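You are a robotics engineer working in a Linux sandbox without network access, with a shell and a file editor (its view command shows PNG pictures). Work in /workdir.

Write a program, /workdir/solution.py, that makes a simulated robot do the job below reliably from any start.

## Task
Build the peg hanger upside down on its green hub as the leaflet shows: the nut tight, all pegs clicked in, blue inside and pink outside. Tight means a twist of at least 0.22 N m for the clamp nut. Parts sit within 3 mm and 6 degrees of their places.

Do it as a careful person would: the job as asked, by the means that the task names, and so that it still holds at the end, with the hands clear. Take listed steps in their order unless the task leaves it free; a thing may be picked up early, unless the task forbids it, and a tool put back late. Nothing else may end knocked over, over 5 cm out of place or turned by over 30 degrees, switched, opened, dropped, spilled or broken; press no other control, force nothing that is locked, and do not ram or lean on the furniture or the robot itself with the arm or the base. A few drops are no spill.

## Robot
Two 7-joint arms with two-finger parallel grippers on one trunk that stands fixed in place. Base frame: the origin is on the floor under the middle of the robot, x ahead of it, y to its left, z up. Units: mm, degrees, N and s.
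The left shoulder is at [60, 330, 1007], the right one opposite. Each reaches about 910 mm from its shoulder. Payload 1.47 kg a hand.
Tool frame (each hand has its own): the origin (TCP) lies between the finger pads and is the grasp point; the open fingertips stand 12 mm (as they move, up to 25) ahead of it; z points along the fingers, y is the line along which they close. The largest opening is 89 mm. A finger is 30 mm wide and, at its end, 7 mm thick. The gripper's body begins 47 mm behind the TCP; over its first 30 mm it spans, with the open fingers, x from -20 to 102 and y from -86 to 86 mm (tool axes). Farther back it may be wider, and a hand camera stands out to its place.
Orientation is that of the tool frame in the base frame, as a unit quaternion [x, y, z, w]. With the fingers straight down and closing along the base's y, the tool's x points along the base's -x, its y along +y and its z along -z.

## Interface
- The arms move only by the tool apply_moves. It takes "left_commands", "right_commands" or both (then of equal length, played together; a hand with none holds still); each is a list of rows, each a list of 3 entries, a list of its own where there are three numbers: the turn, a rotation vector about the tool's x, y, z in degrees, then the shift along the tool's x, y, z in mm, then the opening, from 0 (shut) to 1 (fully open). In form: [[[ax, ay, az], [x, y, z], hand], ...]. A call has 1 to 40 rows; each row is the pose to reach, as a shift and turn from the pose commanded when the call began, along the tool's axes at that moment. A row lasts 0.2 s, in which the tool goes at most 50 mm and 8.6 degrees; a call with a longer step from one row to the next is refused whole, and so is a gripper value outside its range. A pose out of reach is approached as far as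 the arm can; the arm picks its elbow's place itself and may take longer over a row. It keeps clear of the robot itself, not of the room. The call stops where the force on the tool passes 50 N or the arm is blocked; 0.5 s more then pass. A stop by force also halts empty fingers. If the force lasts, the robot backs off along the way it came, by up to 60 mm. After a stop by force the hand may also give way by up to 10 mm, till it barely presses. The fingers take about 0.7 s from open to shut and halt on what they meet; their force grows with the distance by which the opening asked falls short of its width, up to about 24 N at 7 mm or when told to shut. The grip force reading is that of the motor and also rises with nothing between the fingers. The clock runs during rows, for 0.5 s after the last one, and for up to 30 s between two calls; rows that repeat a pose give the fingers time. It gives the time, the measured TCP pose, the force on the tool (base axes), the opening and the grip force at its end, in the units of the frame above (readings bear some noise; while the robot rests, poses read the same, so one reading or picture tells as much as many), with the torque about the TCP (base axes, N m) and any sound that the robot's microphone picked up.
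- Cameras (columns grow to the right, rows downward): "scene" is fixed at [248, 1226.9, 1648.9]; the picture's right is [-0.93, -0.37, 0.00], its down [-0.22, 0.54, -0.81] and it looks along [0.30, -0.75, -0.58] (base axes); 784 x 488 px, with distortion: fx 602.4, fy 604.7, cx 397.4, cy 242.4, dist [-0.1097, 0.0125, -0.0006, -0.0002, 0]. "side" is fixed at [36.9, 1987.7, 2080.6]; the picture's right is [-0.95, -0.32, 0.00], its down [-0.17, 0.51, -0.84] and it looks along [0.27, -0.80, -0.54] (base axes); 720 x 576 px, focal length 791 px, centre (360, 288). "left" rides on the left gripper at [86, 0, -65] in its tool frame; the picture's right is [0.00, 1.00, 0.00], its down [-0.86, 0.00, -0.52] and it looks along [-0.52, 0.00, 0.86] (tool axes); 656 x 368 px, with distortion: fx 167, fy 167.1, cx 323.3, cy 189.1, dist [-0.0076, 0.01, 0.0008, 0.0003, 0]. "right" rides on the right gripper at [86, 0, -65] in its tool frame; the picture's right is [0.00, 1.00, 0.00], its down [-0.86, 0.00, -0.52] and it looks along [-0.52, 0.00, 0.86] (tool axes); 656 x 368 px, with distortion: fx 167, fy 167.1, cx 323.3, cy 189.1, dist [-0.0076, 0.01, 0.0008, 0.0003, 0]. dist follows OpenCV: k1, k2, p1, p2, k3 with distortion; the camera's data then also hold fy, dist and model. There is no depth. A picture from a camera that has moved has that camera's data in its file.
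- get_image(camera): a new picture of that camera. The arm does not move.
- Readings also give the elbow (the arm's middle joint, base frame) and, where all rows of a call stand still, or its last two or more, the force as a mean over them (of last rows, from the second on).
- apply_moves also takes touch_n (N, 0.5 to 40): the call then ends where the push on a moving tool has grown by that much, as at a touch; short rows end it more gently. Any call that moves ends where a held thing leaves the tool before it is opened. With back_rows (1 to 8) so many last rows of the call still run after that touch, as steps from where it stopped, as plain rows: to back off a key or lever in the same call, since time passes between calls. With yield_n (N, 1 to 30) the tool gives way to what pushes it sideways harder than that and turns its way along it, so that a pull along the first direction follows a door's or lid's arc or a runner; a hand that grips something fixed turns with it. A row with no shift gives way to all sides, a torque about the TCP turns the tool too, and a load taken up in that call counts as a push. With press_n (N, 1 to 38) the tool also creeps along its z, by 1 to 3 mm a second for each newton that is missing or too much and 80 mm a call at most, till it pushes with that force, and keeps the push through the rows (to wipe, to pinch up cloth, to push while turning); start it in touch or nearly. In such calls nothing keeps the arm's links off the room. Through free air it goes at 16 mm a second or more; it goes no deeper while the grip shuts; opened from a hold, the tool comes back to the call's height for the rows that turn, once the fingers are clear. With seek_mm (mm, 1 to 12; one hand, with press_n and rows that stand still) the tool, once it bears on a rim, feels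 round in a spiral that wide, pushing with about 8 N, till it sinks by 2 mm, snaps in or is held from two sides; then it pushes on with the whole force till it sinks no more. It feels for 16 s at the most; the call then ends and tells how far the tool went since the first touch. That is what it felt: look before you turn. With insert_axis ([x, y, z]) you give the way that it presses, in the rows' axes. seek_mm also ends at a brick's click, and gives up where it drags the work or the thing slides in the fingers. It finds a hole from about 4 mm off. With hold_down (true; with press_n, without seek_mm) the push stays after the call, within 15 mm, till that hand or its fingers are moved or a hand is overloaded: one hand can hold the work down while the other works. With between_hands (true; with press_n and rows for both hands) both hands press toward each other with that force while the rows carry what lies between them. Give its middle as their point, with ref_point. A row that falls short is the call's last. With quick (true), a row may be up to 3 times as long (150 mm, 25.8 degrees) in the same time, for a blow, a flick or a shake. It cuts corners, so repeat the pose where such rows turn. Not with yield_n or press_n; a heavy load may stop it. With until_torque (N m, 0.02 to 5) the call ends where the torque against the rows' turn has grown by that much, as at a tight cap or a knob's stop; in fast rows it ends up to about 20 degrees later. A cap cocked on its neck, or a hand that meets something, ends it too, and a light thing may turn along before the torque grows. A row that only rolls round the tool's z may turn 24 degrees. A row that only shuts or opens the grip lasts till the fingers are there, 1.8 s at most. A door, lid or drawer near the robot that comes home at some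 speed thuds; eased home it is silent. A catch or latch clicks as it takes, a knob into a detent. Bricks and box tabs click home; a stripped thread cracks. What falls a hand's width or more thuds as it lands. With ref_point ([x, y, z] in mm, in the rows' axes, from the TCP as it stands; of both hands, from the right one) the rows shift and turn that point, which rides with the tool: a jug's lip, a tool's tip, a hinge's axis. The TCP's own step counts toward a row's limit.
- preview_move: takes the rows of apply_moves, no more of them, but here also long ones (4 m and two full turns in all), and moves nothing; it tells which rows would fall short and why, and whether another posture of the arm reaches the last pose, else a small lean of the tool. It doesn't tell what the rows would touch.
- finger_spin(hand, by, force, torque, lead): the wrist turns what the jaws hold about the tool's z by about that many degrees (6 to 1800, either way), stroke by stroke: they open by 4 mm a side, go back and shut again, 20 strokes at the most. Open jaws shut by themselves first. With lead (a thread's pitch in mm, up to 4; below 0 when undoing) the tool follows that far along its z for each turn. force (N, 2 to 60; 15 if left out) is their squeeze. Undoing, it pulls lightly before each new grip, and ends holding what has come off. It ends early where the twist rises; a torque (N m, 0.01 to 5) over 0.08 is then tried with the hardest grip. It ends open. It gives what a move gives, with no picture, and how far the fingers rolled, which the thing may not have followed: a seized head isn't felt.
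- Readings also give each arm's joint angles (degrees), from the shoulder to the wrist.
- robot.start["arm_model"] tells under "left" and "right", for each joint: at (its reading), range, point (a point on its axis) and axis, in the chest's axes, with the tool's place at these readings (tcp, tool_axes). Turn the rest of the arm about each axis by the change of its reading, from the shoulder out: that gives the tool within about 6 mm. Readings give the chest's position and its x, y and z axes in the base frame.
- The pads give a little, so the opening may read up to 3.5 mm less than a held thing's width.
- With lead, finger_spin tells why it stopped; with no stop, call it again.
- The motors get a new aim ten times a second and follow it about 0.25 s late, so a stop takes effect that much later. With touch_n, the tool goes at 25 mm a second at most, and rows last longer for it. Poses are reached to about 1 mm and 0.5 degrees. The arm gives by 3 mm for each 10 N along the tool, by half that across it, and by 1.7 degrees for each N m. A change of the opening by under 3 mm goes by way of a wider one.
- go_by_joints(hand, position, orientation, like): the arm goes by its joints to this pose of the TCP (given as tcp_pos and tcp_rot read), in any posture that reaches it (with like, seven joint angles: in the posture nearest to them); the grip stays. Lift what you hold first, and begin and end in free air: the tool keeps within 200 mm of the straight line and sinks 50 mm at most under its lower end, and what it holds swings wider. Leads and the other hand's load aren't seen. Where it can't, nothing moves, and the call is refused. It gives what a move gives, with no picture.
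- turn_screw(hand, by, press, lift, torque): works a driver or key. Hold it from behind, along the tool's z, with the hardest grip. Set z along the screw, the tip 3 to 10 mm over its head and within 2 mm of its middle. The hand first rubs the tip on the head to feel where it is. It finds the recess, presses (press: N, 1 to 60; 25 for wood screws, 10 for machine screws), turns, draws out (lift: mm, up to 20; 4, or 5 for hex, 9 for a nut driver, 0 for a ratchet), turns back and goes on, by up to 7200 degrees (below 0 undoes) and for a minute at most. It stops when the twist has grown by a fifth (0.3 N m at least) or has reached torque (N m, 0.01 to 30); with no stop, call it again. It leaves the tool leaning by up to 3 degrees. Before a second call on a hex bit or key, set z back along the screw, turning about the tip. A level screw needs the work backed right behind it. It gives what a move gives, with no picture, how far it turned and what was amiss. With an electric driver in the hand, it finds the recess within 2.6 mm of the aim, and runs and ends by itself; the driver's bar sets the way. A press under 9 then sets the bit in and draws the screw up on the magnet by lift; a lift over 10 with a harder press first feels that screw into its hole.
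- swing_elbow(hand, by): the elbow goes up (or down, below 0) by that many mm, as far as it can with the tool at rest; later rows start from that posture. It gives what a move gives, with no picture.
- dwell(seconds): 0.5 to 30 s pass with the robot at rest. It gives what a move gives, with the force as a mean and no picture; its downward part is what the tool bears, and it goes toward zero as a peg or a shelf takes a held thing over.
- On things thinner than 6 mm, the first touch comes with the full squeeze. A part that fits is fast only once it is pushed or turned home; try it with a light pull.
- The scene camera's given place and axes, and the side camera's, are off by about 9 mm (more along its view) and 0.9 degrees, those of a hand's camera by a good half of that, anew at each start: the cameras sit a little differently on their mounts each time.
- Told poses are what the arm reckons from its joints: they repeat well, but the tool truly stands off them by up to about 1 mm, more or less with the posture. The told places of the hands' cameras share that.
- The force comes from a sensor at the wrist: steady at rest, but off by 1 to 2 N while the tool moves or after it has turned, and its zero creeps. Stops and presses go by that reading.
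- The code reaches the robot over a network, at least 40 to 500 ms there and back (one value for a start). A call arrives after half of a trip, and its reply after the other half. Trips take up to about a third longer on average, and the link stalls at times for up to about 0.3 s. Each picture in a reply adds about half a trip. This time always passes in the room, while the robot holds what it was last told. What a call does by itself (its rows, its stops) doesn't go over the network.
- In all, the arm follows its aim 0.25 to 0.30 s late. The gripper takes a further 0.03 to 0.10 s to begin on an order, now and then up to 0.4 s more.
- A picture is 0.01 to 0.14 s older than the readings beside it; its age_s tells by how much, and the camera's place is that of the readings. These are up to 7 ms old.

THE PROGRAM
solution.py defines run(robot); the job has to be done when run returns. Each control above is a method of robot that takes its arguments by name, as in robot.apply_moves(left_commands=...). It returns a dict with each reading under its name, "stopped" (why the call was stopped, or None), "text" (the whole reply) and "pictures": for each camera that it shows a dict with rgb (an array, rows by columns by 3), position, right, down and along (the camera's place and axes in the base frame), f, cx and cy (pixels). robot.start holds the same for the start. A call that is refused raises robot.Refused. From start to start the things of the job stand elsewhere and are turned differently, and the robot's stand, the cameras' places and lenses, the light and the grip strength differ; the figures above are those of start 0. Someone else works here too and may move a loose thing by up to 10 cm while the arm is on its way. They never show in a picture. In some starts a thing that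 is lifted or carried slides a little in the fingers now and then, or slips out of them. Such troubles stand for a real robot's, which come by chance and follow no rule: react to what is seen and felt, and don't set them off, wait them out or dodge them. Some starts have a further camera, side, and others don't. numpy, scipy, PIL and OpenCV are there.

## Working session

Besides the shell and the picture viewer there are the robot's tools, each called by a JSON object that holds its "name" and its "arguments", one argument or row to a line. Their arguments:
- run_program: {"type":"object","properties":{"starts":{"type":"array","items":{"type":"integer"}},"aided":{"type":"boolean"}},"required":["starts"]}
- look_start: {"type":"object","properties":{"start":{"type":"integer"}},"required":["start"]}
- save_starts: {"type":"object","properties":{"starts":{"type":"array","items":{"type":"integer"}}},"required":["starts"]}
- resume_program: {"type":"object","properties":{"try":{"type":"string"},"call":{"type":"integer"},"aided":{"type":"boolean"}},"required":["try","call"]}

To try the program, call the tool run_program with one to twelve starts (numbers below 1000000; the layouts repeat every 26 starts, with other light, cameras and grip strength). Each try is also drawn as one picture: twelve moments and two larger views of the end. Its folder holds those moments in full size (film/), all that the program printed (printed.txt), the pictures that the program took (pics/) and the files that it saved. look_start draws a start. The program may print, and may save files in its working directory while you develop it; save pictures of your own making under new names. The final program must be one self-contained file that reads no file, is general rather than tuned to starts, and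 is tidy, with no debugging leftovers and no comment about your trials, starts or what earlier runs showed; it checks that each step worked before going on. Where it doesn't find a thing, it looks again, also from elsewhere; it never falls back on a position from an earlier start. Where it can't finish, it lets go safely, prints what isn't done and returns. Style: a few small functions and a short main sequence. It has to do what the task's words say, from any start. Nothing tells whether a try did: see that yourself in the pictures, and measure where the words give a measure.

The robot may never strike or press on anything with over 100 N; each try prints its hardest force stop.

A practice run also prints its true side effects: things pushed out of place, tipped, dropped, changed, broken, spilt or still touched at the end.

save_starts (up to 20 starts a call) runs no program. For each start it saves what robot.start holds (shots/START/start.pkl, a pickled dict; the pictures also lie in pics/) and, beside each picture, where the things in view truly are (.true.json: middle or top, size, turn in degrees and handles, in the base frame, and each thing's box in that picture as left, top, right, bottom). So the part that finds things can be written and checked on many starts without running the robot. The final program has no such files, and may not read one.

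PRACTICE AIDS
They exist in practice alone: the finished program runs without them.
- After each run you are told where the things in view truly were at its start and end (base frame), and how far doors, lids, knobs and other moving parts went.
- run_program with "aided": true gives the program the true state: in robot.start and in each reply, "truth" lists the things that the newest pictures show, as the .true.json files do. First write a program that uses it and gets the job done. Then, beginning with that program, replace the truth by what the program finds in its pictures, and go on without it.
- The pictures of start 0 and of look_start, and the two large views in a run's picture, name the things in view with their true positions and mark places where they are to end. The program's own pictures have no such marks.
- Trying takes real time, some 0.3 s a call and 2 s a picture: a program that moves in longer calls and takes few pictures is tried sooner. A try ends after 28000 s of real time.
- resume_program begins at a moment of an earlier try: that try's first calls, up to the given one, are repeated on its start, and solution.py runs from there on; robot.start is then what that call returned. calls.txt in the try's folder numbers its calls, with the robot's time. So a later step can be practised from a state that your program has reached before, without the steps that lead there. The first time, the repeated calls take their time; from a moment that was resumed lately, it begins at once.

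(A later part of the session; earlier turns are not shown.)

View /workdir/tmp/a.png

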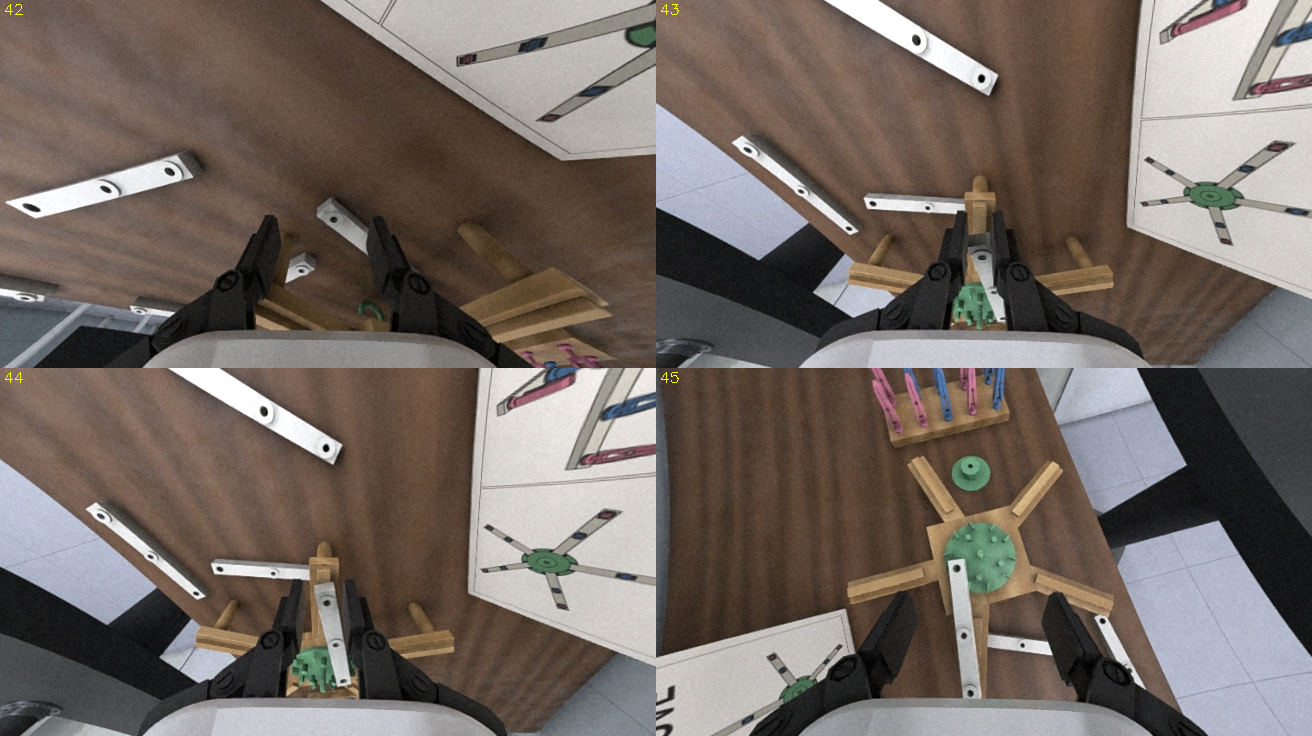

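```bash
cd /workdir; for sn in 131:428 136:674 136:462 130:423 138:150; do s=${sn%:*}; n=${sn#*:}; echo == $s; sed -n "$((n-13)),$((n))p" runs/036_start$s/trace.txt | cut -c1-240; sed -n "$((n+1)),$((n+220))p" runs/036_start$s/trace.txt | grep -E "# (coarse|fine|PLAN|NUDGE|taking|merits|shown)" | head -6 | cut -c1-240; done
```

```text
== 131
   # PLAN blue rest 0 cost 1 left at [ 531.1 -234.6  727.8] grip [ 0.  0. 54.] tilt -8 side 0 slant [0. 0. 0.] exit [0. 0. 0.] drawn 0 goal [ 741.    49.6  799.3 -179.8]
357 810.2 apply r 1r  [673.9, 144.7, 924.3] F [-0.1, 0.0, 0.2] w 26.5  cpu 1.4
358 812.8 go_by r   [645.1, -304.6, 1056.5] F [0.0, 0.5, -1.9] w 26.5  
359 815.5 go_by r   [331.3, -519.3, 1056.7] F [-0.2, 0.7, -3.0] w 26.5  
360 817.5 go_by l   [548.7, 386.4, 1059.5] F [0.3, 0.3, 0.3] w 28.0 ['JOINTS [-8.0, 0.0, 8.0, -0.0, -0.0, 0.0, 0.0]'] 
361 820.2 go_by l   [651.3, 94.1, 988.9] F [-0.2, 0.1, 0.2] w 28.0  
362 822.1 go_by l   [530.7, -233.4, 861.4] F [0.2, 0.5, 0.1] w 28.0  
363 824.6 apply l 2r  [531.6, -236.3, 842.5] F [0.1, 0.3, 0.7] w 25.5  
364 pic left 59 
   # last look blue [-0.01, 0.92, 0.0, 0.0, 0.0, 0.0] [0.27] False 
365 829.4 apply l 17r {'touch_n': 5} [530.9, -235.0, 781.4] F [0.2, -0.4, 0.5] w 25.5  
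366 830.6 apply l 1r  [531.0, -235.1, 781.7] F [0.2, -0.1, 0.0] w 19.2  
367 831.9 apply l 1r  [531.0, -235.1, 781.7] F [0.2, -0.1, 0.0] w 28.8  
   # TROUBLE the fingers didn't get hold of the blue peg
   # PLAN blue rest 0 cost 1 left at [ 530.6 -235.2  727.8] grip [ 0.  0. 54.] tilt 8 side 0 slant [ 0. -0.  0.] exit [0. 0. 0.] drawn 0 goal [741.   49.6 799.3   0.2]
   # PLAN blue rest 0 cost 0 right at [ 675.4 -295.   727.8] grip [ 0.  0. 54.] tilt 0 side 0 slant [0. 0. 0.] exit [0. 0. 0.] drawn 0 goal [561.5 109.4 799.3 144. ]
   # PLAN blue rest 0 cost 0 right at [ 531.1 -294.8  727.8] grip [ 0.  0. 54.] tilt 0 side 0 slant [ 0.  0. -0.] exit [0. 0. 0.] drawn 0 goal [560.2  -7.5 799.3  35.5]
   # PLAN blue rest 0 cost 0 right at [ 627.5 -295.   727.8] grip [ 0.  0. 54.] tilt 0 side 0 slant [ 0. -0.  0.] exit [0. 0. 0.] drawn 0 goal [671.9 -44.4 799.3 -72.1]
   # PLAN pink rest 0 cost 6 left at [ 579.  -294.8  727.8] grip [ 0.  0. 54.] tilt 48 side 0 slant [-0. -0.  0.] exit [0. 0. 0.] drawn 0 goal [ 692.2  199.6  799.3 -108.6]
   # PLAN pink rest 0 cost 3 left at [ 579.  -234.4  727.8] grip [ 0.  0. 54.] tilt 24 side 0 slant [-0. -0. -0.] exit [0. 0. 0.] drawn 0 goal [800.2  50.1 799.3   0.3]
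== 136
572 pic left 101 
   # shown [0.0, 0.0, -3.0, 0.0, 6.0, 0.0] 0.19 [0.12, -0.0, 2.82, -0.0, -0.26, -0.0] [0.12, 0.44] [441.5, 186.8, 875.7] 
573 1054.0 go_by l   [331.0, 519.5, 1056.8] F [-0.3, 0.5, -0.3] w 88.8  
574 1056.7 go_by r   [441.0, 201.7, 853.8] F [0.2, 0.2, -0.2] w 14.8  
575 1058.5 go_by r   [440.2, 216.9, 831.9] F [0.0, 0.2, -0.3] w 14.8  
576 1060.1 go_by l   [390.7, 440.3, 1001.8] F [0.4, 0.7, -0.1] w 88.8  
577 1061.9 go_by l   [438.5, 361.3, 963.0] F [0.0, 0.0, 0.9] w 88.8  
578 1064.1 apply l 8r  [439.6, 302.5, 895.2] F [-0.2, 0.0, 0.8] w 25.6  
   # taking over taker [0.0, 0.0, 72.0] [0.0, -0.0, -1.0] giver [-23.96, 0.0, 27.84] [0.99, 0.0, -0.14]
579 1067.9 apply l 16r {'touch_n': 5} [439.3, 264.0, 849.8] F [0.4, 0.0, -0.2] w 25.6  
580 1069.0 apply l 1r  [439.3, 264.1, 849.8] F [0.4, 0.0, 0.1] w 17.2  
581 1070.0 apply l 1r  [440.1, 264.6, 849.7] F [0.5, 0.2, 0.1] w 27.2  
582 1072.4 apply l 9r  [438.3, 343.2, 940.3] F [0.3, 0.1, -0.1] w 27.2  
   # TROUBLE the fingers didn't get hold of the blue peg
   # shown [3.0, 0.0, -3.0, 0.0, 6.0, 0.0] 0.19 [-0.57, -0.0, 0.24, 0.0, -0.41, 0.0] [0.15, 0.38] [441.2, 187.3, 876.2] 
   # coarse blue 0.78 
   # merits 0.77 [1.07, 1.07] [array([371., 180., 728.]), array([371., 180., 728.])]
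   # fine 0.77 True rest 3 
   # PLAN blue rest 3 cost 0 left at [377.3 220.4 728.7] grip [-0.  -4.7 27.1] tilt 0 side 180 slant [ 0. -0. -0.] exit [0. 0. 0.] drawn 0 goal [523.5 -95.  799.5 -71.9]
   # shown [-3.0, 0.0, -3.0, 0.0, 6.0, 0.0] 0.17 [-0.84, -0.0, -0.26, -0.0, 0.86, -0.0] [0.35, 0.12] [445.5, 293.7, 806.2] 
== 136
386 743.3 go_by l   [600.3, 88.6, 948.3] F [-0.1, 0.4, -0.1] w 28.0  
387 745.0 go_by l   [570.0, 291.7, 1012.4] F [-0.1, 0.5, -0.2] w 28.0  
388 746.7 go_by l   [466.1, 442.2, 1048.6] F [-0.1, 0.6, 0.1] w 28.0  
389 748.6 go_by l   [330.1, 519.7, 1057.1] F [0.1, 0.4, -0.3] w 28.0  
390 750.1 go_by r   [478.9, -344.8, 862.1] F [0.2, 0.2, -0.4] w 88.8  
391 751.1 apply r 2r  [478.9, -343.8, 841.8] F [0.6, -0.2, -0.7] w 25.6  
392 pic right 59 
   # last look blue [0.58, -0.23, 0.0, 0.0, 0.0, 0.0] [0.83] False 
393 755.1 apply r 16r {'touch_n': 5} [479.3, -345.3, 782.4] F [-0.1, 0.3, 0.1] w 25.6  
394 756.1 apply r 1r  [479.3, -345.2, 782.4] F [0.1, 0.3, 0.2] w 12.0  
395 759.1 apply r 11r  [479.5, -344.9, 861.9] F [0.3, 0.2, -0.2] w 12.0  
396 760.2 apply r 2r  [478.7, -344.7, 891.5] F [-0.2, -0.2, -0.1] w 12.0  
397 761.4 go_by r   [519.6, -285.0, 899.5] F [-1.9, 4.9, 0.2] w 0.0 ['stopped (right hand): the held thing left the tool', 'JOINTS [-25.0, -29.0, -2.0, 40.0, 1.0, -11.0, -25.0]'] 
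   # TROUBLE a part slipped out of the fingers
   # coarse blue 0.71 
   # merits 0.7 [1.03, 1.03] [array([ 537., -345.,  769.]), array([ 537., -345.,  769.])]
   # fine 0.7 True rest 0 
   # coarse blue 0.42 
   # merits 0.46 [0.0, 0.3] [array([ 475., -298.,  744.]), array([ 475., -298.,  745.])]
   # fine 0.46 True rest 1 
== 130
   # PLAN blue rest 0 cost 0 right at [ 676.8 -245.1  727.5] grip [ 0.  0. 54.] tilt 0 side 0 slant [ 0. -0. -0.] exit [0. 0. 0.] drawn 0 goal [560.9 158.2 799.  144.4]
352 762.2 apply l 1r  [741.2, 99.3, 923.7] F [0.0, 0.0, -0.2] w 26.3  cpu 1.1
353 763.9 go_by l   [595.8, 412.1, 1040.7] F [-0.1, 0.0, -0.3] w 26.3 ['JOINTS [5.0, -0.0, -5.0, 0.0, 1.0, -0.0, -1.0]'] 
354 765.5 go_by l   [329.2, 519.8, 1056.8] F [-0.2, -0.3, -0.4] w 26.3  
355 767.2 go_by r   [539.1, -446.9, 1003.8] F [-0.1, 0.0, -1.0] w 88.8  
356 769.6 go_by r   [676.7, -245.9, 862.7] F [0.2, -0.1, -0.2] w 88.8  
357 771.5 apply r 2r  [677.0, -244.5, 840.5] F [-0.3, -0.2, -0.6] w 25.5  
358 pic right 59 
   # last look blue [0.07, -0.18, 0.0, 0.0, 0.0, -0.0] [0.81] False 
359 775.6 apply r 15r {'touch_n': 5} [676.4, -244.9, 780.9] F [0.0, -0.1, -0.1] w 25.5  
360 776.7 apply r 1r  [676.4, -244.8, 781.0] F [-0.1, -0.2, 0.0] w 12.3  
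361 779.6 apply r 11r  [677.3, -245.0, 862.3] F [0.3, 0.0, -0.6] w 12.0  
362 780.9 apply r 2r  [677.1, -245.0, 892.4] F [0.3, 0.1, -0.6] w 0.0  
   # TROUBLE a part slipped out of the fingers
   # coarse blue 0.77 
   # merits 0.76 [1.35, 1.35] [array([ 694., -366.,  727.]), array([ 694., -366.,  727.])]
   # fine 0.76 True rest 1 
   # coarse blue 0.67 
   # merits 0.67 [1.01, 1.0] [array([ 618., -246.,  769.]), array([ 618., -247.,  769.])]
   # fine 0.67 True rest 0 
== 138
129 213.1 go_by l   [593.4, 29.6, 857.4] F [-1.0, 0.3, 0.5] w 27.9  
130 214.9 go_by l   [613.7, 87.7, 857.2] F [-1.8, 0.6, 0.4] w 27.9  
131 216.7 go_by l   [628.2, 146.6, 857.5] F [-2.3, 0.6, 0.4] w 27.9  
132 218.4 go_by l   [635.3, 206.4, 856.9] F [-1.6, 0.5, 0.5] w 27.9  
133 220.2 go_by l   [637.1, 264.4, 857.2] F [-0.5, 0.1, 0.1] w 27.9  
134 221.9 apply l 5r  [635.9, 265.3, 774.2] F [-0.4, 0.0, 0.2] w 27.9  
135 pic left 29 
   # last look arm [-0.18, 1.02, 0.0, 0.0, 0.0, -0.16] [0.8, 1.0, 1.0, 1.0] 1 
136 224.4 apply l 7r {'touch_n': 5} [636.2, 264.7, 747.1] F [0.0, -0.1, -0.2] w 27.9  
137 225.5 apply l 1r  [636.1, 264.7, 747.2] F [0.1, 0.0, 0.0] w 18.0  
138 228.4 apply l 11r  [635.2, 264.6, 826.8] F [-0.1, 0.1, -0.5] w 18.0  
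139 229.6 apply l 1r  [635.7, 264.2, 856.6] F [-0.2, 0.1, -0.3] w 18.0  
140 231.8 go_by l   [646.0, 159.3, 857.4] F [1.7, -0.5, -0.4] w 0.0 ['heard: thud', 'stopped (left hand): the held thing left the tool'] 
   # TROUBLE a part slipped out of the fingers
   # PLAN arm rest 0 cost 2 left at [619.6 146.6 720.3] grip [69.3  0.   5.6] tilt -12 side 180 slant [ 0. -0. -0.] exit [0. 0. 0.] drawn 0 goal [ 520.6   34.5  793.8 -144. ]
   # PLAN arm rest 0 cost 0 left at [505.  301.6 720.3] grip [52.   0.   2.5] tilt 0 side 180 slant [ 0. -0.  0.] exit [0. 0. 0.] drawn 0 goal [570.4  50.7 793.8  -0. ]
   # PLAN arm rest 0 cost 0 left at [671.6 407.7 720.3] grip [52.   0.   2.5] tilt 0 side 180 slant [ 0. -0.  0.] exit [0. 0. 0.] drawn 0 goal [520.7  66.9 793.8 144. ]
   # PLAN arm rest 0 cost 0 left at [372.8 473.8 720.3] grip [52.   0.   2.5] tilt 0 side 180 slant [ 0. -0.  0.] exit [0. 0. 0.] drawn 0 goal [551.4  76.8 793.8  72. ]
   # PLAN nut rest 0 cost 0 left at [ 430.  -124.6  720.3] grip [0.  0.  6.5] tilt 0 side 0 slant [  0.   0. -15.] exit [0. 0. 0.] drawn 0 goal [542.9  50.7 805.8  -0. ]
```

```bash
cd /workdir; grep -E "# (PLAN|TROUBLE|shown|in hand|sits|last look)" runs/036_start133/trace.txt | cut -c1-230; tail -32 runs/036_start133/trace.txt | cut -c1-200
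```

```text
   # PLAN arm rest 0 cost 0 left at [465.4 167.3 722.1] grip [52.   0.   2.5] tilt 0 side 180 slant [-0. -0.  0.] exit [-17.3  10.    0. ] drawn 0 goal [420.7  66.8 778.4 144.1]
   # last look arm [-1.66, -0.04, -0.0, 0.0, 0.0, -0.09] [0.58, 0.0, 0.94, 1.0] 1 
   # TROUBLE the fingers met something on their way down
   # PLAN arm rest 0 cost 0 left at [465.5 166.7 721.7] grip [52.   0.   2.5] tilt 0 side 180 slant [-0.  0.  0.] exit [-17.3  10.    0. ] drawn 0 goal [420.7  66.8 778.4 144.1]
   # last look arm [-1.64, 0.08, 0.0, 0.0, -0.0, -0.14] [0.62, 0.0, 1.0, 1.0] 1 
   # TROUBLE the fingers met something on their way down
   # PLAN arm rest 0 cost 0 left at [465.4 166.7 721.9] grip [52.   0.   2.5] tilt 0 side 180 slant [ 0. -0.  0.] exit [-17.3  10.    0. ] drawn 0 goal [420.7  66.8 778.4 144.1]
   # last look arm [-2.1, -0.25, 0.0, -0.0, 0.0, -0.19] [0.51, 0.0, 0.94, 1.0] 1 
   # in hand [-3.31, -1.29, 1.28, -0.0, 3.15, -0.07] [0.41, 1.0, 0.81, 0.81] 
   # shown [-3.0, 0.0, -3.0, 0.0, 2.0, 0.0] 0.5 [-0.71, 0.0, -0.91, 0.0, 0.79, 0.0] [0.46, 0.06, 0.19, 0.0, 0.0, 0.0, 0.0, 0.0, 0.0] [622.4, -66.9, 790.0] 
   # in hand [0.2, -0.01, 0.51, -0.0, -0.11, -0.01] [0.38, 1.0, 0.81, 0.81] 
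   # shown [-6.0, 0.0, -3.0, 0.0, 2.0, 0.0] 0.5 [-7.77, 0.0, 0.59, -0.0, 0.0, 0.0] [0.55, 0.12, 0.19, 0.0, 0.0, 0.0, 0.0, 0.0, 0.0] [622.7, -66.0, 790.4] 
   # in hand [7.74, 0.29, -0.58, 0.0, 1.37, -0.05] [0.37, 1.0, 0.88, 0.81] 
   # TROUBLE the hanger arm doesn't go into its place
   # shown [-6.0, 0.0, -3.0, 0.0, 2.0, 0.0] 0.51 [0.97, 0.0, -0.51, -0.0, 0.75, -0.0] [0.43, 0.06, 0.19, 0.0, 0.0, 0.0, 0.0, 0.0, 0.0] [623.2, -67.3, 790.7] 
   # in hand [-1.77, 1.12, -0.54, 0.01, 0.01, 0.19] [0.36, 1.0, 0.94, 1.0] 
   # PLAN arm rest 0 cost 0 left at [508.8 141.6 720.8] grip [52.   0.   2.5] tilt 0 side 180 slant [0. 0. 0.] exit [0. 0. 0.] drawn 0 goal [ 420.8   34.4  778.4 -143.9]
   # last look arm [-0.16, -0.31, 0.0, -0.0, -0.0, -0.26] [0.98, 1.0, 0.94, 0.94] 1 
   # in hand [1.19, -0.79, 0.11, -0.0, 0.45, -0.09] [0.38, 1.0, 0.88, 0.94] 
   # shown [-9.0, 0.0, -6.0, 0.0, -2.0, 0.0] 0.47 [5.91, 0.0, 0.93, -0.0, 0.42, 0.0] [0.44, 0.0, 0.38, 0.0, 0.0, 0.0, 0.0, 0.0, 0.0] [620.2, -66.8, 791.0] 
   # in hand [-6.08, 0.07, -0.71, -0.0, 0.93, -0.1] [0.36, 1.0, 0.88, 0.94] 
   # shown [-6.0, 0.0, -3.0, 0.0, 2.0, 0.0] 0.48 [-5.7, -0.0, 0.06, 0.0, 3.67, -0.0] [0.43, 0.0, 0.25, 0.0, 0.0, 0.0, 0.0, 0.0, 0.0] [621.4, -66.8, 790.8] 
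   # in hand [4.78, -0.01, -0.95, -0.0, 1.74, 0.08] [0.31, 1.0, 0.88, 1.0] 
   # TROUBLE the hanger arm doesn't go into its place
   # shown [-6.0, 0.0, -3.0, 0.0, 2.0, 0.0] 0.47 [-8.37, 0.0, -1.23, 0.0, 2.76, 0.0] [0.31, 0.0, 0.12, 0.0, 0.0, 0.0, 0.0, 0.0, 0.0] [624.1, -67.5, 789.7] 
   # PLAN arm rest 0 cost 0 left at [420.1 -81.9 718.2] grip [52.   0.   2.5] tilt 0 side 180 slant [-0.  0.  0.] exit [0. 0. 0.] drawn 0 goal [ 420.8   34.4  778.4 -143.9]
   # last look arm [5.48, -1.12, 0.0, 0.0, -0.0, -0.13] [0.16, 0.0, 0.31, 0.12] -0.8 
   # PLAN arm rest 0 cost 2 left at [422.4 -81.8 721.7] grip [92.   0.   2.5] tilt 0 side 180 slant [ 0.  0. -0.] exit [0. 0. 0.] drawn 0 goal [ 420.8   34.4  778.4 -143.9]
   # last look arm [9.49, -3.19, -0.0, -0.0, 0.0, 0.39] [0.2, 0.0, 0.12, 0.75] -0.5 
   # PLAN arm rest 0 cost 0 left at [410.1 -84.3 733.8] grip [52.   0.   2.5] tilt 0 side 180 slant [ 0.  0. -0.] exit [0. 0. 0.] drawn 0 goal [ 420.8   34.4  778.4 -143.9]
   # last look arm [-12.54, -2.73, 0.0, -0.0, 0.0, 3.42] [0.39, 1.0, 0.0, 0.0] -1.0 
   # PLAN arm rest 0 cost 0 left at [417.3 -73.7 734.8] grip [52.   0.   2.5] tilt 0 side 180 slant [-0.  0. -0.] exit [0. 0. 0.] drawn 0 goal [ 420.8   34.4  778.4 -143.9]
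   # last look arm [7.96, 0.31, 0.0, -0.0, 0.0, 1.91] [0.37, 0.0, 0.88, 0.19] 0.5 
   # shown [0.0, 0.0, -21.0, 0.0, -42.0, 0.0] -0.11 [1.88, -0.0, -15.6, -0.0, -46.05, 0.0] [0.03, 0.0, 0.19, 0.0, 0.0, 0.0, 0.0, 0.0, 0.0] [626.7, -67.2, 791.0] 
   # fits [(1.5, 0), (1.0, 3), (1.0, 2), (1.0, 0), (0.9, 3), (0.8, 3)] [0.34, 0.09, 0.28, 0.36, 0.43]
   # fits [(1.4, 0), (1.0, 3), (1.0, 1), (0.9, 3), (0.9, 0), (0.9, 0)] [0.09, 0.03, 0.26, 0.41, 0.5]
   # merits 0.66 [1.48, 1.44] [array([ 361., -130.,  732.]), array([ 371., -124.,  728.])]
   # fine 0.66 True rest 0 
   # PLAN arm rest 0 cost 0 left at [410.1 -84.3 733.8] grip [52.   0.   2.5] tilt 0 side 180 slant [ 0.  0. -0.] exit [0. 0. 0.] drawn 0 goal [ 420.8   34.4  778.4 -143.9]
1603 3999.8 go_by r   [432.7, -342.5, 930.5] F [-2.0, -0.8, -0.1] w 88.7  cpu 22.1
1604 4001.7 go_by r   [329.5, -520.3, 1057.1] F [-2.1, -0.9, -0.6] w 88.7  
1605 4004.6 go_by l   [473.7, 377.2, 999.5] F [0.3, 0.3, 0.6] w 27.9  
1606 4006.6 go_by l   [505.9, 130.3, 924.5] F [-0.3, 0.5, 0.6] w 27.9 ['JOINTS [-7.0, 0.0, 7.0, -0.0, -1.0, 0.0, 1.0]'] 
1607 4008.8 go_by l   [360.3, -116.8, 833.1] F [0.0, 0.2, 0.7] w 27.9  
1608 4010.5 apply l 4r  [361.8, -117.3, 781.1] F [0.0, 0.3, 0.7] w 27.9  
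1609 pic left 417 
   # last look arm [-12.54, -2.73, 0.0, -0.0, 0.0, 3.42] [0.39, 1.0, 0.0, 0.0] -1.0 
   # PLAN arm rest 0 cost 0 left at [417.3 -73.7 734.8] grip [52.   0.   2.5] tilt 0 side 180 slant [-0.  0. -0.] exit [0. 0. 0.] drawn 0 goal [ 420.8   34.4  778.4 -143.9]
1610 4015.0 apply l 2r  [361.8, -116.6, 810.8] F [0.4, 0.4, 0.4] w 27.9  cpu 2.7
1611 4016.1 go_by l   [370.4, -107.7, 833.8] F [0.1, 0.4, 0.5] w 27.9  
1612 4017.8 apply l 4r  [370.1, -109.2, 783.2] F [0.2, 0.5, 0.7] w 27.9  
1613 pic left 418 
   # last look arm [7.96, 0.31, 0.0, -0.0, 0.0, 1.91] [0.37, 0.0, 0.88, 0.19] 0.5 
1614 4020.8 apply l 2r  [370.7, -109.3, 842.4] F [0.2, 0.4, 0.4] w 27.9  
1615 4022.9 go_by l   [439.1, -106.1, 831.9] F [0.1, 0.2, 0.3] w 27.9  
1616 4024.9 go_by l   [523.2, -98.0, 832.0] F [0.3, -0.3, 0.7] w 27.9  
1617 4026.9 go_by l   [626.0, -67.3, 842.5] F [-0.1, 0.0, 0.4] w 27.9  
1618 4028.4 apply l 3r  [626.7, -67.2, 791.0] F [0.2, 0.0, 0.5] w 27.9  
1619 4030.6 go_by r   [603.0, -236.1, 922.4] F [-2.4, -1.0, 0.3] w 88.7  
1620 4032.8 apply r 7r  [613.8, -173.8, 859.4] F [-2.2, -0.4, 0.3] w 88.7  
1621 pic right 419 
   # shown [0.0, 0.0, -21.0, 0.0, -42.0, 0.0] -0.11 [1.88, -0.0, -15.6, -0.0, -46.05, 0.0] [0.03, 0.0, 0.19, 0.0, 0.0, 0.0, 0.0, 0.0, 0.0] [626.7, -67.2, 791.0] 
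1622 4038.7 go_by l   [605.1, 260.4, 983.7] F [-0.3, 0.4, 0.5] w 27.9  cpu 3.6
1623 4041.3 go_by l   [330.7, 519.5, 1057.5] F [0.1, 0.3, 0.4] w 27.9  
1624 4043.0 go_by r   [521.3, -362.6, 979.8] F [-2.0, -0.4, -0.2] w 88.7 ['JOINTS [9.0, -0.0, -9.0, 0.0, -0.0, -0.0, -0.0]'] 
1625 4044.6 go_by r   [329.5, -520.7, 1057.0] F [-2.1, -0.8, 0.2] w 88.7  
```

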